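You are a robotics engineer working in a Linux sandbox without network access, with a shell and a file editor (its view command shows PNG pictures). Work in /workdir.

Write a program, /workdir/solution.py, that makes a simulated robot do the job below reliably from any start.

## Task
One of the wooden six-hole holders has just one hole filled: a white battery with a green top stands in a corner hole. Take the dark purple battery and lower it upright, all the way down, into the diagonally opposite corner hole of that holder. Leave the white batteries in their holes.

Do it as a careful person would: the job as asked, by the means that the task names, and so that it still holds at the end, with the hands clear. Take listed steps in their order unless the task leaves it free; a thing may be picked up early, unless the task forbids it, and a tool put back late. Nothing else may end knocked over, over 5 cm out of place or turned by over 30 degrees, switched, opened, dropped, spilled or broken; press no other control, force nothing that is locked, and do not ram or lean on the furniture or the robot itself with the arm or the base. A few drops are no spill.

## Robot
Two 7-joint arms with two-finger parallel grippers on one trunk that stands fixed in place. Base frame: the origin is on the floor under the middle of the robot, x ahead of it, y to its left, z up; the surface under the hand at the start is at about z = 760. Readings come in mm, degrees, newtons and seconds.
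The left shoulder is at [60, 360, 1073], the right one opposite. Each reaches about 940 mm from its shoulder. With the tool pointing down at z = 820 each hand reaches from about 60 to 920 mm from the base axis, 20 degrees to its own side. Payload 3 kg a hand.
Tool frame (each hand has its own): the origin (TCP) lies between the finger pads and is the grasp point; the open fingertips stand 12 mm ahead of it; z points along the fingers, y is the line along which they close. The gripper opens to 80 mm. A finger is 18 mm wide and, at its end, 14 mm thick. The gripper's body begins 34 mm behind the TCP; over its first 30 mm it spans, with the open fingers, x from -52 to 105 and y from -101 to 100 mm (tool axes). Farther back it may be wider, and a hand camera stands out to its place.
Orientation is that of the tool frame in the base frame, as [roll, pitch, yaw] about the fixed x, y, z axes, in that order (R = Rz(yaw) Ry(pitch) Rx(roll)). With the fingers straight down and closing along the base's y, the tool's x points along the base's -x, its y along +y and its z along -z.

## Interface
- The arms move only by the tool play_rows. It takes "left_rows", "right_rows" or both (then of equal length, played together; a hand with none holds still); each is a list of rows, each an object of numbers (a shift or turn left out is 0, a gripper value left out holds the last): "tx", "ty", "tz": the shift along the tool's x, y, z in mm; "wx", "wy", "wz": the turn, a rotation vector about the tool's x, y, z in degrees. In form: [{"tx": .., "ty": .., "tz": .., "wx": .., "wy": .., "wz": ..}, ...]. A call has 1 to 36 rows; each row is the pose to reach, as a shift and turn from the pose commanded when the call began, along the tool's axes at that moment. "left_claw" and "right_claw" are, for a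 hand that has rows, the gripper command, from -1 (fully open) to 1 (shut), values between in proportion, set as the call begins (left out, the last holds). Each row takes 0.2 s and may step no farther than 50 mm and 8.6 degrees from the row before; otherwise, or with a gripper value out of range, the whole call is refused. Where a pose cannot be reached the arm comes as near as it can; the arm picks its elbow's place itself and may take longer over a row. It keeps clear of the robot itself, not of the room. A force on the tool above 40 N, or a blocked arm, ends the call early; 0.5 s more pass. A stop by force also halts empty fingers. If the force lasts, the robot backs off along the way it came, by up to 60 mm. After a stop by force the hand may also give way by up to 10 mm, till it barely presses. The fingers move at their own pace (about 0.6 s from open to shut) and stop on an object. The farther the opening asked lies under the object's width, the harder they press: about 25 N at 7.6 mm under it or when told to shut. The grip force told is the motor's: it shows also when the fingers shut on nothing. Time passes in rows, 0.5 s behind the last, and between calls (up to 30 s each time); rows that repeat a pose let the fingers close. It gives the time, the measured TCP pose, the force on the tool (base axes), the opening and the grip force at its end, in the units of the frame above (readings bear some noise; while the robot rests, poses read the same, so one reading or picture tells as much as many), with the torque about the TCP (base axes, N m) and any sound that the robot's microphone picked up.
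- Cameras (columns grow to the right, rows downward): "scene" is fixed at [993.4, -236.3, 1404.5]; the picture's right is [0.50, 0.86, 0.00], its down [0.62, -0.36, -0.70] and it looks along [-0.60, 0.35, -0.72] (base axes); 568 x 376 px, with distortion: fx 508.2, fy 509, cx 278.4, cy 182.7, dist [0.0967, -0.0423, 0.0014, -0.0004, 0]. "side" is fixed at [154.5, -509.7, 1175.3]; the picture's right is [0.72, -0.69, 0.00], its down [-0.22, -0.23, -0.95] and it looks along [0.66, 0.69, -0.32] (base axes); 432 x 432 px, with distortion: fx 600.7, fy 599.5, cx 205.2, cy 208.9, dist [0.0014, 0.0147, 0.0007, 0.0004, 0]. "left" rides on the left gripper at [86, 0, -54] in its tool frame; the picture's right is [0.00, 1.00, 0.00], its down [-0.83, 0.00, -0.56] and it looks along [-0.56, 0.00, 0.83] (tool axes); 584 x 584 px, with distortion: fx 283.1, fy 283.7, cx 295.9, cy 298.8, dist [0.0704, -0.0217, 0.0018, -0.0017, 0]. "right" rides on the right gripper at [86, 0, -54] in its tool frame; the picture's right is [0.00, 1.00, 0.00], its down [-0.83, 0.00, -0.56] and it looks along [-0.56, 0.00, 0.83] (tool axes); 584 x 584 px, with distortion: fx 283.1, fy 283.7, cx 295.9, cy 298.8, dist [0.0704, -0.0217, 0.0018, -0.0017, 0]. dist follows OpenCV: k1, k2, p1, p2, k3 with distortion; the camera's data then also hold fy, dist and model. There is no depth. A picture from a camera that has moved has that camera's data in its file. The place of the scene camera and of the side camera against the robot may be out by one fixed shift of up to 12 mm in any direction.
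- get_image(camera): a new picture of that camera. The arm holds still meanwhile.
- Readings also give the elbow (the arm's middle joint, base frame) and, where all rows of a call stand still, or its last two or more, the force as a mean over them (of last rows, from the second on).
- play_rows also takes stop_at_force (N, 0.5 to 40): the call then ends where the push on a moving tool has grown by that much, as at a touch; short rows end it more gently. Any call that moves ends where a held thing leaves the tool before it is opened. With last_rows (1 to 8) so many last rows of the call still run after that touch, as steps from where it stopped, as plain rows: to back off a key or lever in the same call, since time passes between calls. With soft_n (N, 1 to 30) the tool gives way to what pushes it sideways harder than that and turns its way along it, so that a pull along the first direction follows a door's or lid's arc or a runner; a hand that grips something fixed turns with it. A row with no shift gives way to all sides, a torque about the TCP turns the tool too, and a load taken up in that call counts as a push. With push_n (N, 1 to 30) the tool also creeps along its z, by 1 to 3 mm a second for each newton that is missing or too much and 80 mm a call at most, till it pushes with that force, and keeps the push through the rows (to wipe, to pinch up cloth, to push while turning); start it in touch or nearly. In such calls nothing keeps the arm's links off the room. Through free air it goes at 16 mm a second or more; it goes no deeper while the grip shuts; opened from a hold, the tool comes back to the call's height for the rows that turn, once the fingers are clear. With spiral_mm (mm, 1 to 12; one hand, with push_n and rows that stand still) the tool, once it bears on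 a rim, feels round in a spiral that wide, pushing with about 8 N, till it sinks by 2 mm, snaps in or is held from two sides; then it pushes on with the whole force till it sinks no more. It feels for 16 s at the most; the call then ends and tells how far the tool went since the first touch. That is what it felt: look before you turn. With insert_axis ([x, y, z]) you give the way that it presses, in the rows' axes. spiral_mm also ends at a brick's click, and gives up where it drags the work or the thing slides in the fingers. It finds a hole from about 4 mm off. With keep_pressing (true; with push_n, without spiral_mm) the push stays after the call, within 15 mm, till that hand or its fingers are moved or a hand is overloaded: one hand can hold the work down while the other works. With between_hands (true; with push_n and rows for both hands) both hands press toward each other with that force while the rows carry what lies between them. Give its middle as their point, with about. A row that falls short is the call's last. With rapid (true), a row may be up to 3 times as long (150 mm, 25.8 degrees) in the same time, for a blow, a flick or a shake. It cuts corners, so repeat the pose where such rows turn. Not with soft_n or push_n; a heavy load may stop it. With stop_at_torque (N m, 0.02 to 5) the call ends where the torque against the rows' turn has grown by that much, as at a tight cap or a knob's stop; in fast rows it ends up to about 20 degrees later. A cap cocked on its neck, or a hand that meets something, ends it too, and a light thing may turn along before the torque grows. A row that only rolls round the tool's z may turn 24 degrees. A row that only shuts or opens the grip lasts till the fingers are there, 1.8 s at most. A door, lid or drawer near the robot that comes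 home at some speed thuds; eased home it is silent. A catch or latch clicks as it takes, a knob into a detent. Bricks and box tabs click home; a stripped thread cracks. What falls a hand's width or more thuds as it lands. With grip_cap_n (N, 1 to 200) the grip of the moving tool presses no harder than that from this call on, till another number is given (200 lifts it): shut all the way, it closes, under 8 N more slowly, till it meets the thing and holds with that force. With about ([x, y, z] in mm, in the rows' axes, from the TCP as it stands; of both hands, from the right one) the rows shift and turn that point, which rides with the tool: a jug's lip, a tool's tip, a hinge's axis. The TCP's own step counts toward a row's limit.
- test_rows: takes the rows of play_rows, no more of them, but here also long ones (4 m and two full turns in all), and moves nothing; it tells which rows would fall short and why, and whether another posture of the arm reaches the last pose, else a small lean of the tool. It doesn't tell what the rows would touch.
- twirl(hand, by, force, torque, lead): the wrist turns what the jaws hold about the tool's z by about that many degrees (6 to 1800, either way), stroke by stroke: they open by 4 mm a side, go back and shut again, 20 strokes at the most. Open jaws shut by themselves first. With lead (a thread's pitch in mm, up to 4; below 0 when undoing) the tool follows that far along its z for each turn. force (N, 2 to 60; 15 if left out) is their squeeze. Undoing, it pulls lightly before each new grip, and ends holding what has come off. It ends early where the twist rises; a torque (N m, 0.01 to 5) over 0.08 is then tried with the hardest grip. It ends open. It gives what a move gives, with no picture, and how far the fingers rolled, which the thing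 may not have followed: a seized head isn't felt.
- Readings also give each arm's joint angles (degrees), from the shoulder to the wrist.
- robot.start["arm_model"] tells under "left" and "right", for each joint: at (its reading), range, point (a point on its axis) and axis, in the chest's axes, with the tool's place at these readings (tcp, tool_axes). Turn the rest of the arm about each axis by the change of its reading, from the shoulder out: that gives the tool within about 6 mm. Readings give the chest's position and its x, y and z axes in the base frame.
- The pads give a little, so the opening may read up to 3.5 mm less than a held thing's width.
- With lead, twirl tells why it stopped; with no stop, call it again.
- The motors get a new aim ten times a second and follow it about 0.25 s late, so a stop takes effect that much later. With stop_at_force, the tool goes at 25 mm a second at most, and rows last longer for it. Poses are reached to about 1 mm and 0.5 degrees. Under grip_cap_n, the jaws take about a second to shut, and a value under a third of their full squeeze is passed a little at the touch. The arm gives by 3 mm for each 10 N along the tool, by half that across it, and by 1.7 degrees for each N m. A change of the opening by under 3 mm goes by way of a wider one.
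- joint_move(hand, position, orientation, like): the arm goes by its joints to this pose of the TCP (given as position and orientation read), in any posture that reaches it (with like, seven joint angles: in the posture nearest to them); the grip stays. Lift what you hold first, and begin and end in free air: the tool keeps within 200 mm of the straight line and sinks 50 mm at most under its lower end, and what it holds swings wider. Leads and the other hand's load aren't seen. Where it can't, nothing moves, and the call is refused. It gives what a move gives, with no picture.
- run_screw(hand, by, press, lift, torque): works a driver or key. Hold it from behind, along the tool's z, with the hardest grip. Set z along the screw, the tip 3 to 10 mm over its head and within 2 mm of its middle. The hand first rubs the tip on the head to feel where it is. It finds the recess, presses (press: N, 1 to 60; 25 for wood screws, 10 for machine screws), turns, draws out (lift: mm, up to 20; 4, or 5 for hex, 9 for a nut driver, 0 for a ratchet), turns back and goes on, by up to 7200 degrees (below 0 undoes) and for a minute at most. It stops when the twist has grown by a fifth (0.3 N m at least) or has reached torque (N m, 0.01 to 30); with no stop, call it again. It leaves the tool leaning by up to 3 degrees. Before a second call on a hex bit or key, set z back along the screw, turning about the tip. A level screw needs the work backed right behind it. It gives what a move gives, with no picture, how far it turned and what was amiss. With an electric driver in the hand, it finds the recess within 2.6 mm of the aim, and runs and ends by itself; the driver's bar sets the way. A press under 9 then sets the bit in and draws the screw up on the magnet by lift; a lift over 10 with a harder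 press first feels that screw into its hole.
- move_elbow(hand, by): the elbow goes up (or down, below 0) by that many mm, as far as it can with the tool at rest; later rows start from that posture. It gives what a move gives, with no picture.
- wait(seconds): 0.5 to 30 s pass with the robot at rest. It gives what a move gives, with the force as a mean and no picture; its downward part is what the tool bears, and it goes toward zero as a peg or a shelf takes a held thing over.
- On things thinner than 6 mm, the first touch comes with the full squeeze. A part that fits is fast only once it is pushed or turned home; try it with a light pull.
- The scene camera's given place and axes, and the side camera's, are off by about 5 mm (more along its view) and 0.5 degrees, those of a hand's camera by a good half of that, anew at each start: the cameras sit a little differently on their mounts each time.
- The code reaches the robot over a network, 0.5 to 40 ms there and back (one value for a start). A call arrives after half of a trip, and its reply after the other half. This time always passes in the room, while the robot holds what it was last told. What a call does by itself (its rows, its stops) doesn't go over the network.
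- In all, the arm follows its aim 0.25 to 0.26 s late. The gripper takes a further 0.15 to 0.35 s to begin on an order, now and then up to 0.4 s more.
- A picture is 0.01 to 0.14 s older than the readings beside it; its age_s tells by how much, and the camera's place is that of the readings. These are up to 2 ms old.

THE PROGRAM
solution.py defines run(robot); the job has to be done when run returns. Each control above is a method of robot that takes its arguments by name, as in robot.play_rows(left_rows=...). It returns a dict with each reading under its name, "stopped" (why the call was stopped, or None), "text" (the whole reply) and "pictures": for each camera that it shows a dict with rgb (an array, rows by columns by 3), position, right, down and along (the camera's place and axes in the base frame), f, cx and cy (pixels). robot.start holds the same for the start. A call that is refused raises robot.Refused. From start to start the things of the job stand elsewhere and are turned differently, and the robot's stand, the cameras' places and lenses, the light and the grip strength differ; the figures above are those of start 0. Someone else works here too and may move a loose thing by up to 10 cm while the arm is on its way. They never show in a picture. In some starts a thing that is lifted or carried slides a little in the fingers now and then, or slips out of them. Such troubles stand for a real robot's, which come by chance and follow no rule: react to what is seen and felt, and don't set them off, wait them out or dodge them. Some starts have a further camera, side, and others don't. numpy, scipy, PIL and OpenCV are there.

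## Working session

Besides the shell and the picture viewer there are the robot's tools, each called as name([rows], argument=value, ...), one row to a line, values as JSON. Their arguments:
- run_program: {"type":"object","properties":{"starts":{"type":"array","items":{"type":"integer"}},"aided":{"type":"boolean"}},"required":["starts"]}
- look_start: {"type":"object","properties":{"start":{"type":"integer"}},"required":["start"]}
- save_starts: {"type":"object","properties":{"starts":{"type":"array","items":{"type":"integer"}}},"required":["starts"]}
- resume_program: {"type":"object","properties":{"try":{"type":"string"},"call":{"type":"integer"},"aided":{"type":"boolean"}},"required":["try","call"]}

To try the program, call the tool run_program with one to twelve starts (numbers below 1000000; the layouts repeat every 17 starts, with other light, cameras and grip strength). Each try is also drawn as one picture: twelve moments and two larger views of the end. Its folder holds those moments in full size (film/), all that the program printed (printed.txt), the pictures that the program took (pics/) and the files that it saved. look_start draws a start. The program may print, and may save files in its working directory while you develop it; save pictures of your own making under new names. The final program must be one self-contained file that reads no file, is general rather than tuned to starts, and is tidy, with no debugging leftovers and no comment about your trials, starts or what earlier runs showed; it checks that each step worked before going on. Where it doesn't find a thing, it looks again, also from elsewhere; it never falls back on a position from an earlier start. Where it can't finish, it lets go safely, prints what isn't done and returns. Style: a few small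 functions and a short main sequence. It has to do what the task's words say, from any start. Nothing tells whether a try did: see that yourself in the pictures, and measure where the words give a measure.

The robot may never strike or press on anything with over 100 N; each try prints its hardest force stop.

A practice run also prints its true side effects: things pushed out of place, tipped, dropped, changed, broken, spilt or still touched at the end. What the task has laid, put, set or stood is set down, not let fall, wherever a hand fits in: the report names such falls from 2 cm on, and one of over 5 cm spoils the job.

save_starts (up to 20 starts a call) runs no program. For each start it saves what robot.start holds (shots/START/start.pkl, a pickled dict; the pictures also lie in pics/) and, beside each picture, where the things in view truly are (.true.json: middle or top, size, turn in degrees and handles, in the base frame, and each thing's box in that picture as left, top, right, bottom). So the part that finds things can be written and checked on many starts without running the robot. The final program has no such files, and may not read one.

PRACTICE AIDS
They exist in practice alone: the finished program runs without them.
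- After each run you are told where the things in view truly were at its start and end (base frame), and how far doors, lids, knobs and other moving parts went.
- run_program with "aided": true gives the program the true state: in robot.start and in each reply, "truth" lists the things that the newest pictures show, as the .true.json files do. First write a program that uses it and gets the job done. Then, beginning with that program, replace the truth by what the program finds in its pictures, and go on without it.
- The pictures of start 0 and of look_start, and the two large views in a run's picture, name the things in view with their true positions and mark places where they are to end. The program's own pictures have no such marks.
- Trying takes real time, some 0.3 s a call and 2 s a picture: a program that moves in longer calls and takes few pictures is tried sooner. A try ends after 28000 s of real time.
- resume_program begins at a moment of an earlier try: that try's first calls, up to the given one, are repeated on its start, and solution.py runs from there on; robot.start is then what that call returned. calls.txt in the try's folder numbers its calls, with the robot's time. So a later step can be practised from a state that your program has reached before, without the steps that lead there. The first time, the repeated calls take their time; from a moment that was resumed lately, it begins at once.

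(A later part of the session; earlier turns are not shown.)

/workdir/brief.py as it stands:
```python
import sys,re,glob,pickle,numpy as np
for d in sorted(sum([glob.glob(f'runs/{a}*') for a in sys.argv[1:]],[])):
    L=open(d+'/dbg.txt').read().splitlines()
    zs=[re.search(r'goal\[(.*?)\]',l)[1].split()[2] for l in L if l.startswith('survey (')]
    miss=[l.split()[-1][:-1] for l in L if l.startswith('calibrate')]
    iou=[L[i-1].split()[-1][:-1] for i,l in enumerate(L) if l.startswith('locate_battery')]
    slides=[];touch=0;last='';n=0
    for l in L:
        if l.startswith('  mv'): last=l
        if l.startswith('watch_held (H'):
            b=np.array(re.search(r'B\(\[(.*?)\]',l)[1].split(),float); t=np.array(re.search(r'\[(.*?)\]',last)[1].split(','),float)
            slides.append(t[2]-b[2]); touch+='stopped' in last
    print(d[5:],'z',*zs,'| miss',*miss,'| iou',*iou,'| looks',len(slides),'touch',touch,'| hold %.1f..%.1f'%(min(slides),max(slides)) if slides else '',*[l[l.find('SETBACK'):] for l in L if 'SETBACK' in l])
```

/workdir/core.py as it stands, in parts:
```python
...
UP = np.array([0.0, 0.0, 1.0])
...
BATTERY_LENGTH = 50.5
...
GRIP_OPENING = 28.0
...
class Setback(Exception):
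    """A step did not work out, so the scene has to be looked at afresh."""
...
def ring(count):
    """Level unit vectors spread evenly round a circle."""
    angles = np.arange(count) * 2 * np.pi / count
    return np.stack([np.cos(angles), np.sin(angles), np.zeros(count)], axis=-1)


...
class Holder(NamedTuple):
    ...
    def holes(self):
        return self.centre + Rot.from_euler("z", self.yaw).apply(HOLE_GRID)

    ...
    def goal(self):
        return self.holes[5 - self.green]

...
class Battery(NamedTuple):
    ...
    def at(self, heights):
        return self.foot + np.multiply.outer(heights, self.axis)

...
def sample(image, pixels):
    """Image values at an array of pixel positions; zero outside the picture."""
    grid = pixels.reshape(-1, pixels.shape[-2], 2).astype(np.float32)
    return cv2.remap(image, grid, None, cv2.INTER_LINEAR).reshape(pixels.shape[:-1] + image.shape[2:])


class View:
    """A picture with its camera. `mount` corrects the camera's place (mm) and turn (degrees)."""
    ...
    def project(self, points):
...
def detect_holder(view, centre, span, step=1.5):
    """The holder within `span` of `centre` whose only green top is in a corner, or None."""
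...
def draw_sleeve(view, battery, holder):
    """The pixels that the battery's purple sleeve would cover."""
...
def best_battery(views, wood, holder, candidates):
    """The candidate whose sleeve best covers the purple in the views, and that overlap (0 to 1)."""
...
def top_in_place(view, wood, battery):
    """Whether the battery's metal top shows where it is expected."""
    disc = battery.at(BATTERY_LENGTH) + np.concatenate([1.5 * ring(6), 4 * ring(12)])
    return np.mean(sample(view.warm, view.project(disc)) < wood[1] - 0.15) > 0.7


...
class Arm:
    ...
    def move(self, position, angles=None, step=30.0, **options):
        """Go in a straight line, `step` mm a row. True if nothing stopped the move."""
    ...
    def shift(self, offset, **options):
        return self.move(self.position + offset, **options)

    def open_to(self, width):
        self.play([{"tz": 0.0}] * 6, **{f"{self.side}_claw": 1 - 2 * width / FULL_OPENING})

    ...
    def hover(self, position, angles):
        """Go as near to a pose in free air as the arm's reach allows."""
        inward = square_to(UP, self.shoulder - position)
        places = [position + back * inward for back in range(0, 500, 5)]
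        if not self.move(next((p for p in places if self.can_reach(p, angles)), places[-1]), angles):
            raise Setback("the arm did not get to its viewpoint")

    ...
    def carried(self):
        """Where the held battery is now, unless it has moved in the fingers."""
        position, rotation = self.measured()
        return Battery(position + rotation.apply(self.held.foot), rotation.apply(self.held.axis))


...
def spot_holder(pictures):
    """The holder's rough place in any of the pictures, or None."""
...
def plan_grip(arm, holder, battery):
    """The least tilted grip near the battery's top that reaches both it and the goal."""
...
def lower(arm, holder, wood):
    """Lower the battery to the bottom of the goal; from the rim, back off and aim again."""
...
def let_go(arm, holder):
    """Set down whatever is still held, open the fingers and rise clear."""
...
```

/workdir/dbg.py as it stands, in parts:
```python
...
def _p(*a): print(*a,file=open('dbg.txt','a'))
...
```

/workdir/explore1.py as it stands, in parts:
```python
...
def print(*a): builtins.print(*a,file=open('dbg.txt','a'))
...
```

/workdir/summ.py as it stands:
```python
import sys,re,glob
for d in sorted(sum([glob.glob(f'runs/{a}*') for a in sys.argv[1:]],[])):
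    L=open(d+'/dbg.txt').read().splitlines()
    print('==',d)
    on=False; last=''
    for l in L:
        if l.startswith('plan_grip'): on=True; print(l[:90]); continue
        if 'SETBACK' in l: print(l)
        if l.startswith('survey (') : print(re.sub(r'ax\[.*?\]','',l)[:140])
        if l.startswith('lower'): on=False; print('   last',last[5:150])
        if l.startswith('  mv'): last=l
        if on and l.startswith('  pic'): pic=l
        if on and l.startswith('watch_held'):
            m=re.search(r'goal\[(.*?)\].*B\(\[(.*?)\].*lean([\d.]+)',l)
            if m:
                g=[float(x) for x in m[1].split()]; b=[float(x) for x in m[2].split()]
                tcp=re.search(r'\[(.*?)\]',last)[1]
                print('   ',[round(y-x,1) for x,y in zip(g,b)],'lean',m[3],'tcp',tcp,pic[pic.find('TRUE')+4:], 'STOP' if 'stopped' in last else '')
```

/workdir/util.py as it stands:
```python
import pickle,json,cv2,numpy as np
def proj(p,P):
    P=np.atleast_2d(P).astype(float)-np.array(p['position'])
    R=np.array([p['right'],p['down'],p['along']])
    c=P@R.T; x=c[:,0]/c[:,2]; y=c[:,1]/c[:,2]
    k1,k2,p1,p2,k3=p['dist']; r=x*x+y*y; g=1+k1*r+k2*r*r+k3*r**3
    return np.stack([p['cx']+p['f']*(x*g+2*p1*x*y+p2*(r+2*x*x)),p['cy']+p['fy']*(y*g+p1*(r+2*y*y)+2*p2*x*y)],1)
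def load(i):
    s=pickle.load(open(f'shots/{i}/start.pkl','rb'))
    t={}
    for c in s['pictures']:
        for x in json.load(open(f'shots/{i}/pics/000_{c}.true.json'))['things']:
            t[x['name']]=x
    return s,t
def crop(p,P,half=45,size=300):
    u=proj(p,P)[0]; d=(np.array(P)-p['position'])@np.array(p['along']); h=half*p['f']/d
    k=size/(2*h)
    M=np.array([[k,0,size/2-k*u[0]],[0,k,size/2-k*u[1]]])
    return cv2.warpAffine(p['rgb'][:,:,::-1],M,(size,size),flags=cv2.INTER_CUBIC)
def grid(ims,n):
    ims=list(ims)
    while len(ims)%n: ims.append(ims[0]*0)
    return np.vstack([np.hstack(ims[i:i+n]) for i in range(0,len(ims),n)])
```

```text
truly, at the start (base frame, mm): alkaline battery middle [728.0, 206.0, 816.0], turned -90.0 degrees; wooden battery holder front right hole top [712.0, 194.0, 763.0], turned -90.0 degrees; tester first spring contact middle [501.0, 385.0, 787.0], slid to -0.0 (shut 0.0, open 4.0); third label right end middle [524.0, -33.0, 760.0], turned to -0.0 degrees (shut -150.0, open 150.0); paper label middle [524.0, -10.0, 760.0], turned -90.0 degrees; third label left end middle [524.0, 12.0, 760.0], turned to -0.0 degrees (shut -150.0, open 150.0); long wooden template middle [546.0, 50.0, 761.0], turned -90.0 degrees; tester button middle [511.0, 345.0, 781.0], slid to -0.0 (shut 0.0, open 2.0); fourth label left end middle [527.0, -106.0, 760.0], turned to -0.0 degrees (shut -150.0, open 150.0); square wooden frame middle [724.0, -123.0, 761.0], turned -90.0 degrees; battery tester middle [515.0, 365.0, 777.0], turned -90.0 degrees; paper label middle [527.0, -128.0, 760.0], turned -90.0 degrees; second label right end middle [524.0, 88.0, 760.0], turned to -0.0 degrees (shut -150.0, open 150.0); zinc carbon battery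 middle [495.0, 458.0, 770.0], turned 90.0 degrees; fourth label right end middle [527.0, -151.0, 760.0], turned to -0.0 degrees (shut -150.0, open 150.0); paper label middle [524.0, 110.0, 760.0], turned -90.0 degrees
truly, at the end (base frame, mm): alkaline battery middle [712.0, 194.0, 788.0], turned -90.0 degrees; wooden battery holder front right hole top [712.0, 194.0, 763.0], turned -90.0 degrees; torch head middle [490.0, -250.0, 821.0], turned -90.0 degrees; rechargeable battery middle [490.0, -360.0, 788.0], turned 80.0 degrees; rechargeable battery middle [490.0, -330.0, 788.0], turned 10.0 degrees; rechargeable battery middle [490.0, -390.0, 788.0], turned 150.0 degrees; tester first spring contact middle [501.0, 385.0, 787.0], slid to -0.0 (shut 0.0, open 4.0); tester button middle [511.0, 345.0, 781.0], slid to -0.0 (shut 0.0, open 2.0); rechargeables rack middle [505.0, -360.0, 775.0], turned -90.0 degrees; battery tester middle [515.0, 365.0, 777.0], turned -90.0 degrees; torch button middle [478.0, -250.0, 786.0], slid to -0.0 (shut 0.0, open 2.0); pocket torch middle [490.0, -250.0, 785.0], turned -90.0 degrees; zinc carbon battery middle [495.0, 458.0, 770.0], turned 90.0 degrees; charger start button middle [594.0, 455.0, 787.0], slid to -0.0 (shut 0.0, open 2.0); small wooden box middle [495.0, 480.0, 776.0], turned -90.0 degrees; zinc carbon battery middle [495.0, 480.0, 770.0], turned -90.0 degrees
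truly, parts that move: tester first spring contact slides from 0 (shut) to 4 (open) mm: -0 at the start, -0 to -0 on the way, -0 at the end; third label right end turns from -150 (shut) to 150 (open) degrees: -0 at the start, -0 to -0 on the way, -0 at the end; third label left end turns from -150 (shut) to 150 (open) degrees: -0 at the start, -0 to -0 on the way, -0 at the end; tester button slides from 0 (shut) to 2 (open) mm: -0 at the start, -0 to -0 on the way, -0 at the end; fourth label left end turns from -150 (shut) to 150 (open) degrees: -0 at the start, -0 to -0 on the way, -0 at the end; second label right end turns from -150 (shut) to 150 (open) degrees: -0 at the start, -0 to -0 on the way, -0 at the end; fourth label right end turns from -150 (shut) to 150 (open) degrees: -0 at the start, -0 to -0 on the way, -0 at the end; motor switch turns from 0 (shut) to 34 (open) degrees: -0 at the start, -0 to -0 on the way, -0 at the end
Done: the purple battery is seated in the corner opposite the green-topped one.

start 23: the program ran to its end; ended at 63 s after 38 calls; force stops 0; side effects: none; picture: runs/009_start23/film.png
truly, at the start (base frame, mm): alkaline battery middle [821.0, -63.0, 816.0], turned -90.0 degrees; wooden battery holder front right hole top [805.0, -75.0, 763.0], turned -90.0 degrees; torch head middle [490.0, -350.0, 821.0], turned -90.0 degrees; pocket torch middle [490.0, -350.0, 785.0], turned -90.0 degrees; fourth label right end middle [527.0, -251.0, 760.0], turned to -0.0 degrees (shut -150.0, open 150.0); rechargeable battery middle [490.0, -430.0, 788.0], turned 10.0 degrees; paper label middle [527.0, -228.0, 760.0], turned -90.0 degrees; fourth label left end middle [527.0, -206.0, 760.0], turned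 to -0.0 degrees (shut -150.0, open 150.0); paper label middle [567.0, 126.0, 760.0], turned -90.0 degrees; first label left end middle [567.0, 148.0, 760.0], turned to -0.0 degrees (shut -150.0, open 150.0); first label right end middle [567.0, 103.0, 760.0], turned to -0.0 degrees (shut -150.0, open 150.0); tester button middle [511.0, 245.0, 781.0], slid to -0.0 (shut 0.0, open 2.0); rechargeable battery middle [490.0, -460.0, 788.0], turned 80.0 degrees; motor rig first spring contact middle [654.0, -442.0, 775.0], slid to -0.0 (shut 0.0, open 4.0); rechargeables rack middle [505.0, -460.0, 775.0], turned -90.0 degrees; second label left end middle [524.0, 32.0, 760.0], turned to -0.0 degrees (shut -150.0, open 150.0)
truly, at the end (base frame, mm): alkaline battery middle [805.0, -75.0, 788.0], turned -96.0 degrees; wooden battery holder front right hole top [805.0, -75.0, 763.0], turned -90.0 degrees; torch head middle [490.0, -350.0, 821.0], turned -90.0 degrees; recycling tub lid middle [510.0, 510.0, 841.0], turned -90.0 degrees; torch button middle [478.0, -350.0, 786.0], slid to -0.0 (shut 0.0, open 2.0); pocket torch middle [490.0, -350.0, 785.0], turned -90.0 degrees; rechargeable battery middle [490.0, -430.0, 788.0], turned 10.0 degrees; tester first spring contact middle [501.0, 285.0, 787.0], slid to -0.0 (shut 0.0, open 4.0); small wooden box middle [495.0, 380.0, 776.0], turned -90.0 degrees; zinc carbon battery middle [495.0, 358.0, 770.0], turned 90.0 degrees; rechargeable battery middle [490.0, -460.0, 788.0], turned 80.0 degrees; zinc carbon battery middle [495.0, 380.0, 770.0], turned -90.0 degrees; zinc carbon battery middle [495.0, 402.0, 770.0], turned -90.0 degrees; charger start button middle [594.0, 355.0, 787.0], slid to -0.0 (shut 0.0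, open 2.0); rechargeable battery middle [490.0, -490.0, 788.0], turned 150.0 degrees; tester button middle [511.0, 245.0, 781.0], slid to -0.0 (shut 0.0, open 2.0)
truly, parts that move: fourth label right end turns from -150 (shut) to 150 (open) degrees: -0 at the start, -0 to -0 on the way, -0 at the end; fourth label left end turns from -150 (shut) to 150 (open) degrees: -0 at the start, -0 to -0 on the way, -0 at the end; first label left end turns from -150 (shut) to 150 (open) degrees: -0 at the start, -0 to -0 on the way, -0 at the end; first label right end turns from -150 (shut) to 150 (open) degrees: -0 at the start, -0 to -0 on the way, -0 at the end; tester button slides from 0 (shut) to 2 (open) mm: -0 at the start, -0 to -0 on the way, -0 at the end; motor rig first spring contact slides from 0 (shut) to 4 (open) mm: -0 at the start, -0 to -0 on the way, -0 at the end; second label left end turns from -150 (shut) to 150 (open) degrees: -0 at the start, -0 to -0 on the way, -0 at the end; tester first spring contact slides from 0 (shut) to 4 (open) mm: -0 at the start, -0 to -0 on the way, -0 at the end
Done: the purple battery is seated in the corner opposite the green-topped one.

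start 24: the program ran to its end; ended at 64 s after 40 calls; force stops 0; side effects: none; picture: runs/009_start24/film.png
truly, at the start (base frame, mm): alkaline battery middle [834.0, -63.0, 816.0], turned -90.0 degrees; wooden battery holder front right hole top [818.0, -75.0, 763.0], turned -90.0 degrees; torch head middle [540.0, -350.0, 821.0], turned -90.0 degrees; first label left end middle [617.0, 148.0, 760.0], turned to -0.0 degrees (shut -150.0, open 150.0); paper label middle [617.0, 126.0, 760.0], turned -90.0 degrees; first label right end middle [617.0, 103.0, 760.0], turned to -0.0 degrees (shut -150.0, open 150.0); tester button middle [561.0, 245.0, 781.0], slid to -0.0 (shut 0.0, open 2.0); torch button middle [528.0, -350.0, 786.0], slid to -0.0 (shut 0.0, open 2.0); tester first spring contact middle [551.0, 285.0, 787.0], slid to -0.0 (shut 0.0, open 4.0); second label left end middle [574.0, 32.0, 760.0], turned to -0.0 degrees (shut -150.0, open 150.0); battery tester middle [565.0, 265.0, 777.0], turned -90.0 degrees; pocket torch middle [540.0, -350.0, 785.0], turned -90.0 degrees; paper label middle [574.0, 10.0, 760.0], turned -90.0 degrees; fourth label right end middle [577.0, -251.0, 760.0], turned to -0.0 degrees (shut -150.0, open 150.0); second label right end middle [574.0, -13.0, 760.0], turned to -0.0 degrees (shut -150.0, open 150.0); paper label middle [577.0, -228.0, 760.0], turned -90.0 degrees
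truly, at the end (base frame, mm): alkaline battery middle [818.0, -76.0, 788.0], turned -90.0 degrees; wooden battery holder front right hole top [818.0, -76.0, 763.0], turned -90.0 degrees; torch head middle [540.0, -350.0, 821.0], turned -90.0 degrees; recycling tub lid middle [560.0, 510.0, 841.0], turned -90.0 degrees; torch button middle [528.0, -350.0, 786.0], slid to -0.0 (shut 0.0, open 2.0); pocket torch middle [540.0, -350.0, 785.0], turned -90.0 degrees; rechargeable battery middle [540.0, -430.0, 788.0], turned 10.0 degrees; tester first spring contact middle [551.0, 285.0, 787.0], slid to -0.0 (shut 0.0, open 4.0); rechargeable battery middle [540.0, -460.0, 788.0], turned 80.0 degrees; small wooden box middle [545.0, 380.0, 776.0], turned -90.0 degrees; zinc carbon battery middle [545.0, 358.0, 770.0], turned 90.0 degrees; zinc carbon battery middle [545.0, 380.0, 770.0], turned -90.0 degrees; zinc carbon battery middle [545.0, 402.0, 770.0], turned -90.0 degrees; rechargeable battery middle [540.0, -490.0, 788.0], turned 150.0 degrees; tester button middle [561.0, 245.0, 781.0], slid to -0.0 (shut 0.0, open 2.0); rechargeables rack middle [555.0, -460.0, 775.0], turned -90.0 degrees
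truly, parts that move: first label left end turns from -150 (shut) to 150 (open) degrees: -0 at the start, -0 to -0 on the way, -0 at the end; first label right end turns from -150 (shut) to 150 (open) degrees: -0 at the start, -0 to -0 on the way, -0 at the end; tester button slides from 0 (shut) to 2 (open) mm: -0 at the start, -0 to -0 on the way, -0 at the end; torch button slides from 0 (shut) to 2 (open) mm: -0 at the start, -0 to -0 on the way, -0 at the end; tester first spring contact slides from 0 (shut) to 4 (open) mm: -0 at the start, -0 to -0 on the way, -0 at the end; second label left end turns from -150 (shut) to 150 (open) degrees: -0 at the start, -0 to -0 on the way, -0 at the end; fourth label right end turns from -150 (shut) to 150 (open) degrees: -0 at the start, -0 to -0 on the way, -0 at the end; second label right end turns from -150 (shut) to 150 (open) degrees: -0 at the start, -0 to -0 on the way, -0 at the end
Done: the purple battery is seated in the corner opposite the green-topped one.
```

```bash
cd /workdir && python brief.py 009; grep -B3 top_in_place runs/009_start20/dbg.txt | cut -c1-150 | head -12;  grep -B3 "top_in_place False" runs/009_start21/dbg.txt | cut -c1-150; grep -h plan_grip runs/009_start2[01]/dbg.txt
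cat > t5.py <<'EOF'
from util import *
from core import *
ims=[]
for d in ('009_start20','009_start21'):
    L=pickle.load(open(f'runs/{d}/log.pkl','rb'))
    for k in (4,5):
        b=L[k][2]['alkaline battery']['centre']
        ims.append(crop(L[k][1],np.array(b)+[0,0,25],half=30,size=330))
cv2.imwrite('v/c.png',grid(ims,4))
EOF
python t5.py
```

```text
009_start11 z 790.24 789.58 | miss 0.27 0.21 | iou 0.57 0.48 | looks 5 touch 1 | hold 40.8..41.5
009_start12 z 789.84 790.22 | miss 0.28 0.18 | iou 0.71 0.58 | looks 13 touch 2 | hold 43.1..44.0
009_start13 z 789.26 788.07 | miss 0.48 0.84 | iou 0.64 0.58 | looks 2 touch 0 | hold 41.7..42.3
009_start15 z 789.91 790.37 | miss 0.47 0.34 | iou 0.51 0.48 | looks 4 touch 0 | hold 46.4..47.5
009_start18 z 790.15 788.74 | miss 0.25 0.96 | iou 0.67 0.60 | looks 3 touch 0 | hold 44.8..45.2
009_start20 z 791.6 789.63 790.07 | miss 0.35 0.30 0.42 | iou 0.69 0.67 0.60 | looks 2 touch 0 | hold 42.9..43.0
009_start21 z 790.46 789.46 789.54 | miss 0.32 0.31 0.17 | iou 0.59 0.61 0.58 | looks 5 touch 1 | hold 42.2..42.9
009_start22 z 789.72 790.67 | miss 0.21 0.11 | iou 0.54 0.48 | looks 2 touch 0 | hold 41.5..41.9
009_start23 z 789.15 788.53 | miss 0.21 0.36 | iou 0.67 0.56 | looks 3 touch 0 | hold 48.2..48.6
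009_start24 z 789.4 790.07 | miss 0.22 0.11 | iou 0.70 0.59 | looks 4 touch 0 | hold 42.8..43.4
009_start8 z 789.58 789.55 | miss 0.47 0.52 | iou 0.64 0.56 | looks 4 touch 0 | hold 42.1..42.7
009_start9 z 789.85 789.53 | miss 0.38 0.24 | iou 0.52 0.58 | looks 6 touch 0 | hold 41.0..41.4
  mv r 18.9 [726.0, -58.1, 888.5] [179.9, -0.1, 24.6] F [0.2, -0.6, 0.0] w 28.2 0.1  
  mv r 20.0 [727.2, -58.0, 862.7] [179.9, 0.0, 24.6] F [0.5, 0.0, 0.0] w 28.2 0.0  
  pic 4 right TRUE [728.0, -58.0, 816.0] 0 [712.0, -70.0, 763.0]
top_in_place True
  mv r 22.2 [726.4, -57.9, 833.6] [179.9, 0.0, 24.6] F [-0.6, -0.2, -0.1] w 28.2 0.0 4 
  pic 5 right TRUE [728.0, -58.0, 816.0] 0 [712.0, -70.0, 763.0]
top_in_place False
--
  mv r 47.4 [727.6, -57.5, 890.7] [179.8, 0.1, 24.3] F [-0.5, -0.3, -0.2] w 28.0 0.1  
  mv r 48.5 [727.5, -57.6, 861.6] [179.8, 0.1, 24.2] F [0.5, 0.3, 0.0] w 28.0 0.1  
  pic 10 right TRUE [728.0, -58.0, 816.0] 0 [712.0, -70.0, 763.0]
top_in_place True
top_in_place True
  mv l 22.7 [688.3, 37.5, 833.1] [-179.9, -0.1, -27.1] F [0.5, 0.0, -0.5] w 28.5 0.0 4 
  pic 5 left TRUE [689.0, 37.0, 816.0] 0 [673.0, 25.0, 763.0]
top_in_place False
plan_grip ([727.05 -57.83 834.24] (24.37 0 -180.00))
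plan_grip ([727.62 -57.59 832.3 ] (24.37 0 -180.00))
plan_grip ([688.64  38.15 832.8 ] (-27.08 0 180.00))
plan_grip ([689.05  37.94 831.61] (-27.08 0 180.00))
```

View /workdir/v/c.png

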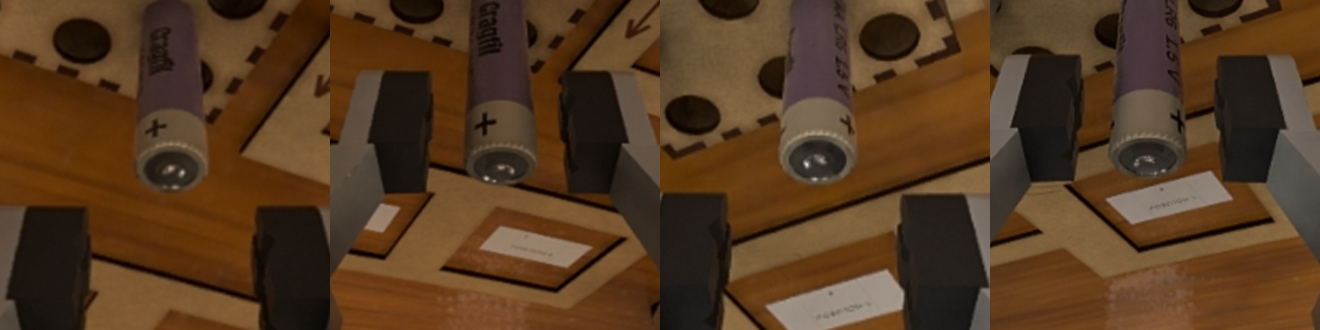

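```bash
cd /workdir && cat > t6.py <<'EOF'
from util import *
from core import *
import glob,re
np.set_printoptions(suppress=True,precision=2,linewidth=200)
def arr(s): return np.array(s.split(),float)
for d in sorted(glob.glob('runs/00[89]*')):
    L=pickle.load(open(f'{d}/log.pkl','rb')); T=open(d+'/dbg.txt').read().splitlines()
    c=[l for l in T if l.startswith('calibrate')][0]; mount=arr(re.findall(r'\[(.*?)\]',c)[1])
    s=[l for l in T if l.startswith('survey')][0]; g,f,a=[arr(x) for x in re.findall(r'\[(.*?)\]',s)]; wood=arr(re.search(r'\) \((.*?)\) B',s)[1])
    H=Holder(g+[15,30,0],np.pi/2,2); B=Battery(f,a); out=[]
    for k in (4,5):
        V=View(L[k][1],mount)
        disc=B.at(BATTERY_LENGTH)+np.concatenate([1.5*ring(6),4*ring(12)])
        w=sample(V.warm,V.project(disc))-wood[1]
        out+=[np.percentile(w,[30,50,70,90]),round(best_battery([V],wood,H,[B])[1],2),draw_sleeve(V,B,H).sum()]
    print(d[9:],re.search(r'\] \((.*?)\)',[l for l in T if l.startswith('plan')][0])[1].split()[1],*out)
EOF
python t6.py
```

```text
start10 16 [-0.4  -0.38 -0.34 -0.3 ] 0.68 887 [-0.38 -0.34 -0.28 -0.25] 0.72 1933
start14 36 [-0.43 -0.4  -0.38 -0.33] 0.35 470 [-0.41 -0.39 -0.36 -0.31] 0.5 996
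start16 0 [-0.4  -0.39 -0.35 -0.29] 0.8 1503 [-0.42 -0.4  -0.36 -0.34] 0.8 2843
start2 0 [-0.41 -0.4  -0.35 -0.28] 0.8 1486 [-0.41 -0.41 -0.4  -0.36] 0.81 2913
start3 0 [-0.41 -0.39 -0.34 -0.21] 0.76 1503 [-0.41 -0.4  -0.34 -0.02] 0.82 2852
start4 0 [-0.39 -0.37 -0.31 -0.  ] 0.82 1518 [-0.4  -0.38 -0.29  0.3 ] 0.82 2897
start6 8 [-0.41 -0.39 -0.37 -0.26] 0.72 1148 [-0.39 -0.36 -0.31  0.01] 0.78 2216
start7 10 [-0.42 -0.41 -0.37 -0.33] 0.74 1142 [-0.42 -0.41 -0.37 -0.17] 0.78 2350
start11 0 [-0.42 -0.39 -0.36 -0.33] 0.77 1591 [-0.41 -0.4  -0.38 -0.31] 0.78 3141
start12 4 [-0.41 -0.39 -0.3  -0.1 ] 0.76 1273 [-0.43 -0.4  -0.23  0.5 ] 0.82 2360
start13 0 [-0.41 -0.39 -0.31 -0.28] 0.78 1598 [-0.4  -0.36 -0.3   0.02] 0.81 2995
start15 0 [-0.39 -0.38 -0.29 -0.18] 0.79 1401 [-0.4  -0.38 -0.21  0.09] 0.82 2590
start18 20 [-0.4  -0.37 -0.32 -0.28] 0.54 780 [-0.43 -0.36 -0.3  -0.28] 0.64 1524
start20 0 [-0.39 -0.34 -0.19  0.61] 0.79 1502 [-0.39 -0.34 -0.14  0.06] 0.82 2786
start21 0 [-0.41 -0.4  -0.31 -0.15] 0.81 1541 [-0.41 -0.37 -0.09  0.55] 0.83 2937
start22 0 [-0.41 -0.39 -0.36 -0.24] 0.76 1640 [-0.42 -0.42 -0.34 -0.1 ] 0.76 3260
start23 8 [-0.41 -0.39 -0.34 -0.29] 0.74 1180 [-0.39 -0.37 -0.3   0.07] 0.79 2333
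start24 10 [-0.4  -0.34 -0.28 -0.27] 0.7 1082 [-0.41 -0.32 -0.27  0.03] 0.73 2247
start8 0 [-0.39 -0.37 -0.3  -0.17] 0.79 1395 [-0.41 -0.38 -0.36 -0.07] 0.8 2534
start9 0 [-0.41 -0.39 -0.31 -0.15] 0.82 1537 [-0.41 -0.4  -0.32  0.06] 0.83 3143
```

```bash
cd /workdir && python - <<'EOF'
s=open('core.py').read()
a="return np.mean(sample(view.warm, view.project(disc)) < wood[1] - 0.15) > 0.7"
assert a in s
s=s.replace(a,"return np.median(sample(view.warm, view.project(disc))) < wood[1] - 0.2")
open('core.py','w').write(s)
EOF
python summ.py 009_start15 009_start23 009_start12; grep -A12 "top_in_place True" runs/009_start15/dbg.txt | grep " mv " | cut -c1-130 | sed -n 2,5p
```

```text
== runs/009_start12
survey (H(goal[796.81 -75.6  789.84] yaw90.1) (-0.17 0.70) B([812.86 -63.07 790.11]  lean0.0))
plan_grip ([812.86 -63.06 832.7 ] (21.52 4 -180.00))
    [15.5, 12.6, 5.3] lean 0.7 tcp 811.7, -62.4, 838.5  [812.0, -62.0, 821.0] 0 [797.0, -75.0, 763.0] 
    [0.9, -0.6, 5.2] lean 0.9 tcp 797.0, -75.8, 838.7  [798.0, -76.0, 821.0] 0 [797.0, -75.0, 763.0] 
    [-0.2, -1.1, 6.7] lean 0.9 tcp 795.9, -76.2, 839.6  [796.0, -76.0, 822.0] 0 [797.0, -75.0, 763.0] 
    [-0.2, 0.7, 6.4] lean 0.9 tcp 796.0, -74.0, 839.7  [797.0, -74.0, 822.0] 0 [797.0, -75.0, 763.0] 
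    [0.3, 0.0, 5.3] lean 1.0 tcp 796.4, -75.0, 838.5  [797.0, -75.0, 821.0] 0 [797.0, -75.0, 763.0] 
    [1.6, 0.7, -0.3] lean 1.5 tcp 797.4, -74.4, 833.3  [798.0, -74.0, 815.0] 0 [797.0, -75.0, 763.0] STOP
    [0.3, 1.0, 5.7] lean 1.0 tcp 796.5, -73.8, 839.3  [797.0, -74.0, 821.0] 0 [797.0, -75.0, 763.0] 
    [0.6, -0.2, 6.9] lean 0.8 tcp 797.0, -75.3, 840.4  [797.0, -75.0, 823.0] 0 [797.0, -75.0, 763.0] 
    [-0.9, 0.6, 6.0] lean 1.1 tcp 795.5, -74.1, 839.8  [796.0, -74.0, 822.0] 0 [797.0, -75.0, 763.0] 
    [-0.2, 0.2, 5.5] lean 1.0 tcp 796.0, -74.7, 839.3  [797.0, -75.0, 822.0] 0 [797.0, -75.0, 763.0] 
    [0.9, -1.5, -0.5] lean 1.7 tcp 796.7, -76.5, 833.2  [797.0, -76.0, 815.0] 0 [797.0, -75.0, 763.0] STOP
    [0.2, -1.0, 4.9] lean 1.2 tcp 796.5, -76.2, 838.7  [797.0, -76.0, 821.0] 0 [797.0, -75.0, 763.0] 
    [-0.0, 0.3, 5.9] lean 1.3 tcp 796.1, -74.8, 839.7  [797.0, -75.0, 822.0] 0 [797.0, -75.0, 763.0] 
   last r 55.9 [796.6, -74.6, 805.8] [180.0, -4.1, 21.7] F [0.2, 0.2, 2.2] w 13.2 41.1 4 
survey (H(goal[797.24 -74.9  790.22] yaw450.2) (-0.18 0.71) B([797.14 -75.05 763.19]  lean0.1))
== runs/009_start15
survey (H(goal[711.96  77.35 789.91] yaw89.9) (-0.13 0.57) B([728.01  89.88 790.29]  lean0.3))
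plan_grip ([727.89  89.71 832.29] (-22.02 0 180.00))
    [16.7, 10.6, 1.2] lean 0.9 tcp 727.9, 89.2, 837.5  [728.0, 89.0, 815.0] 0 [712.0, 78.0, 763.0] 
    [16.3, 10.7, 5.6] lean 0.9 tcp 727.8, 89.4, 842.5  [728.0, 89.0, 820.0] 0 [712.0, 78.0, 763.0] 
    [-0.7, -0.0, 6.1] lean 1.0 tcp 710.8, 78.7, 843.0  [711.0, 79.0, 821.0] 0 [712.0, 78.0, 763.0] 
    [0.0, 0.1, 5.4] lean 1.1 tcp 711.7, 78.7, 842.8  [711.0, 79.0, 820.0] 0 [712.0, 78.0, 763.0] 
   last l 38.8 [712.4, 79.0, 810.4] [179.9, -0.1, -22.0] F [0.3, -0.5, -0.4] w 13.4 35.0 4 stopped in row 29 (left hand): the force on the tool changed b
survey (H(goal[711.65  77.81 790.37] yaw89.7) (-0.14 0.57) B([711.87  77.94 763.37]  lean0.1))
== runs/009_start23
survey (H(goal[805.08 -75.27 789.15] yaw89.9) (-0.18 0.69) B([821.12 -62.83 789.43]  lean0.1))
plan_grip ([821.12 -62.78 832.56] (21.34 8 -180.00))
    [16.8, 11.5, 1.1] lean 0.6 tcp 821.1, -63.2, 838.5  [821.0, -64.0, 816.0] 1 [805.0, -75.0, 763.0] 
    [16.7, 11.7, 5.6] lean 0.5 tcp 821.2, -63.1, 843.3  [821.0, -63.0, 821.0] 1 [805.0, -75.0, 763.0] 
    [0.2, -0.1, 6.2] lean 0.7 tcp 804.5, -75.1, 843.9  [805.0, -75.0, 821.0] 1 [805.0, -75.0, 763.0] 
   last r 38.6 [804.8, -74.8, 810.7] [-180.0, -8.1, 21.3] F [-0.1, 0.1, 0.6] w 13.1 42.9 4 stopped in row 30 (right hand): the force on the tool changed 
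survey (H(goal[804.65 -75.19 788.53] yaw449.6) (-0.18 0.70) B([805.09 -75.24 761.55]  lean0.2))
  mv l 25.3 [727.6, 90.3, 831.8] [179.9, -0.1, -22.0] F [0.0, 0.1, -0.6] w 13.3 35.5  
  mv l 26.4 [727.9, 89.2, 837.5] [179.9, -0.1, -22.0] F [0.7, 0.1, 0.5] w 13.4 34.8 5 
  mv l 27.9 [727.8, 89.4, 842.5] [179.9, -0.1, -22.0] F [0.2, 0.9, -0.3] w 13.4 34.8 5 
  mv l 29.9 [710.8, 78.7, 843.0] [179.9, -0.1, -22.0] F [-0.3, 0.1, -0.2] w 13.4 34.9 5 
```

```bash
cd /workdir && cat > t1.py <<'EOF'
from util import *
from core import *
import glob,sys,time
from multiprocessing import Pool
def one(i):
    s,t=load(i); g=np.array(t['wooden battery holder front right hole']['top'][:2]); out=[]
    for n in sorted(s['pictures']):
        h=detect_holder(View(s['pictures'][n]),(650,0,790),(450,750))
        out.append(f"{n[:2]}:"+('--' if h is None else '%2d'%np.linalg.norm(h.goal[:2]-g)))
    t0=time.time(); h=spot_holder(s['pictures'])
    e=None if h is None else np.linalg.norm(h.goal[:2]-g)
    return i,e,out
if __name__=='__main__':
    ids=sorted(int(d.split('/')[1]) for d in glob.glob('shots/*'))
    R=Pool(4).map(one,ids)
    print(len(R),'starts; worst',max(e or 0 for _,e,_ in R))
    for i,e,out in R:
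        if e is None or e>25 or any(o[3:].strip()!='--' and int(o[3:])>30 for o in out): print(i,e,out)
    for c in ('le','ri','sc','si'):
        L=[o for _,_,out in R for o in out if o.startswith(c)]; print(c,len(L),sum('--' not in o for o in L))
EOF
nproc; time python t1.py
```

```text
2
37 starts; worst 35.30561355469605
11 35.30561355469605 ['le:--', 'ri:--', 'sc:35', 'si:16']
15 1.9525624189766635 ['le: 1', 'ri:--', 'sc:11', 'si:37']
33 2.23606797749979 ['le: 2', 'ri:--', 'sc: 8', 'si:33']
1010 3.115761956936551 ['le:--', 'ri: 3', 'sc: 9', 'si:41']
1212 1.118033988749895 ['le: 1', 'ri:--', 'sc:17', 'si:33']
1414 2.0155644370746373 ['le: 2', 'ri: 2', 'sc: 3', 'si:32']
le 37 31
ri 37 16
sc 37 37
si 37 30
real	0m58.671s
user	1m42.897s
sys	0m9.639s
```

save_starts(starts=[2001,2002,2003,2004,2005,2006,2007,2008,2009,2010,2011,2012,2013,2014,2015,2016,2017,2018,2019,2020])

```text
shots/2001: start.pkl, pics/000_scene.true.json, pics/000_right.true.json, pics/000_left.true.json, pics/000_side.true.json
shots/2002: start.pkl, pics/000_scene.true.json, pics/000_right.true.json, pics/000_left.true.json, pics/000_side.true.json
shots/2003: start.pkl, pics/000_scene.true.json, pics/000_right.true.json, pics/000_left.true.json, pics/000_side.true.json
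shots/2004: start.pkl, pics/000_scene.true.json, pics/000_right.true.json, pics/000_left.true.json, pics/000_side.true.json
shots/2005: start.pkl, pics/000_scene.true.json, pics/000_right.true.json, pics/000_left.true.json, pics/000_side.true.json
shots/2006: start.pkl, pics/000_scene.true.json, pics/000_right.true.json, pics/000_left.true.json, pics/000_side.true.json
shots/2007: start.pkl, pics/000_scene.true.json, pics/000_right.true.json, pics/000_left.true.json, pics/000_side.true.json
shots/2008: start.pkl, pics/000_scene.true.json, pics/000_right.true.json, pics/000_left.true.json, pics/000_side.true.json
shots/2009: start.pkl, pics/000_scene.true.json, pics/000_right.true.json, pics/000_left.true.json, pics/000_side.true.json
shots/2010: start.pkl, pics/000_scene.true.json, pics/000_right.true.json, pics/000_left.true.json, pics/000_side.true.json
shots/2011: start.pkl, pics/000_scene.true.json, pics/000_right.true.json, pics/000_left.true.json, pics/000_side.true.json
shots/2012: start.pkl, pics/000_scene.true.json, pics/000_right.true.json, pics/000_left.true.json, pics/000_side.true.json
shots/2013: start.pkl, pics/000_scene.true.json, pics/000_right.true.json, pics/000_left.true.json, pics/000_side.true.json
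shots/2014: start.pkl, pics/000_scene.true.json, pics/000_right.true.json, pics/000_left.true.json, pics/000_side.true.json
shots/2015: start.pkl, pics/000_scene.true.json, pics/000_right.true.json, pics/000_left.true.json, pics/000_side.true.json
shots/2016: start.pkl, pics/000_scene.true.json, pics/000_right.true.json, pics/000_left.true.json, pics/000_side.true.json
shots/2017: start.pkl, pics/000_scene.true.json, pics/000_right.true.json, pics/000_left.true.json, pics/000_side.true.json
shots/2018: start.pkl, pics/000_scene.true.json, pics/000_right.true.json, pics/000_left.true.json, pics/000_side.true.json
shots/2019: start.pkl, pics/000_scene.true.json, pics/000_right.true.json, pics/000_left.true.json, pics/000_side.true.json
shots/2020: start.pkl, pics/000_scene.true.json, pics/000_right.true.json, pics/000_left.true.json, pics/000_side.true.json
```

```bash
cd /workdir && (python t1.py > t1.out 2>&1 &) ; cat > scen.py <<'EOF'

# ======== scenario harness (development only)
_pick=pick; _state={}
def _carry(arm,holder,wood,battery,foot):
    _pick(arm,holder,wood,battery)
    arm.shift(UP*35,step=6)
    arm.shift((foot-arm.carried().foot)*[1,1,0],step=8)
    arm.shift(UP*(foot[2]-4-arm.carried().foot[2]),step=1.5,stop_at_force=4)
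    arm.held=None; arm.open_to(GRIP_OPENING); arm.shift(UP*(890-arm.position[2]),step=10); arm.open_to(80)
def _table(off):
    def f(arm,holder,wood,battery):
        _carry(arm,holder,wood,battery,np.r_[battery.foot[:2]+off,760.]); _p('SCENARIO DONE')
        return _pick(arm,holder,wood,battery)
    return f
def _wronghole(k):
    def f(arm,holder,wood,battery):
        class H2(Holder):
            pass
        g=Holder.goal
        Holder.goal=property(lambda s:s.holes[k(s.green)])
        _pick(arm,holder,wood,battery); lower(arm,holder,wood); let_go(arm,holder)
        Holder.goal=g; _p('SCENARIO DONE')
        return _pick(arm,holder,wood,battery)
    return f
def _belief(off):
    def f(arm,holder,wood,battery):
        _pick(arm,holder,wood,battery)
        lower(arm,holder._replace(centre=holder.centre+np.r_[off,0]),wood)
        raise Setback('scenario lower ended')
    return f
def _shallow(arm,holder,wood,battery):
    _pick(arm,holder,wood,battery)
    arm.open_to(20); arm.shift(UP*9,step=3); arm.open_to(0); _p('SCENARIO DONE')
def _topple(arm,holder,wood,battery):
    arm.open_to(0); grip,angles=plan_grip(arm,holder,battery)
    arm.hover(np.r_[grip[:2]+[40,0],890],angles); arm.move(grip+[40,0,10],step=5); arm.move(grip+[-8,0,10],step=3); arm.shift(UP*50); _p('SCENARIO DONE')
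    return _pick(arm,holder,wood,battery)
SCEN={(696,-13):_table([0,-85]),(689,37):_table([-60,10]),(728,166):_table([55,30]),(728,-58):_wronghole(lambda g:1),
      (728,122):_wronghole(lambda g:g+3),(728,90):_belief([40,-50]),(688,37):_belief([-80,20]),(778,62):_shallow,(728,206):_topple,(878,-13):_table([-70,-40]),(849,-63):_shallow}
def pick(arm,holder,wood,battery):
    if not _state:
        _state['x']=1
        key=min(SCEN,key=lambda k:np.linalg.norm(battery.foot[:2]-k))
        if np.linalg.norm(battery.foot[:2]-key)<3:
            return SCEN[key](arm,holder,wood,battery)
    return _pick(arm,holder,wood,battery)
EOF
sed -i 's/(689,37):_table(\[-60,10\]),/(713,94):_table([-60,10]),/' scen.py
cat core.py dbg.py scen.py > solution.py; python -c "import solution"
```

```text
(no output)
```

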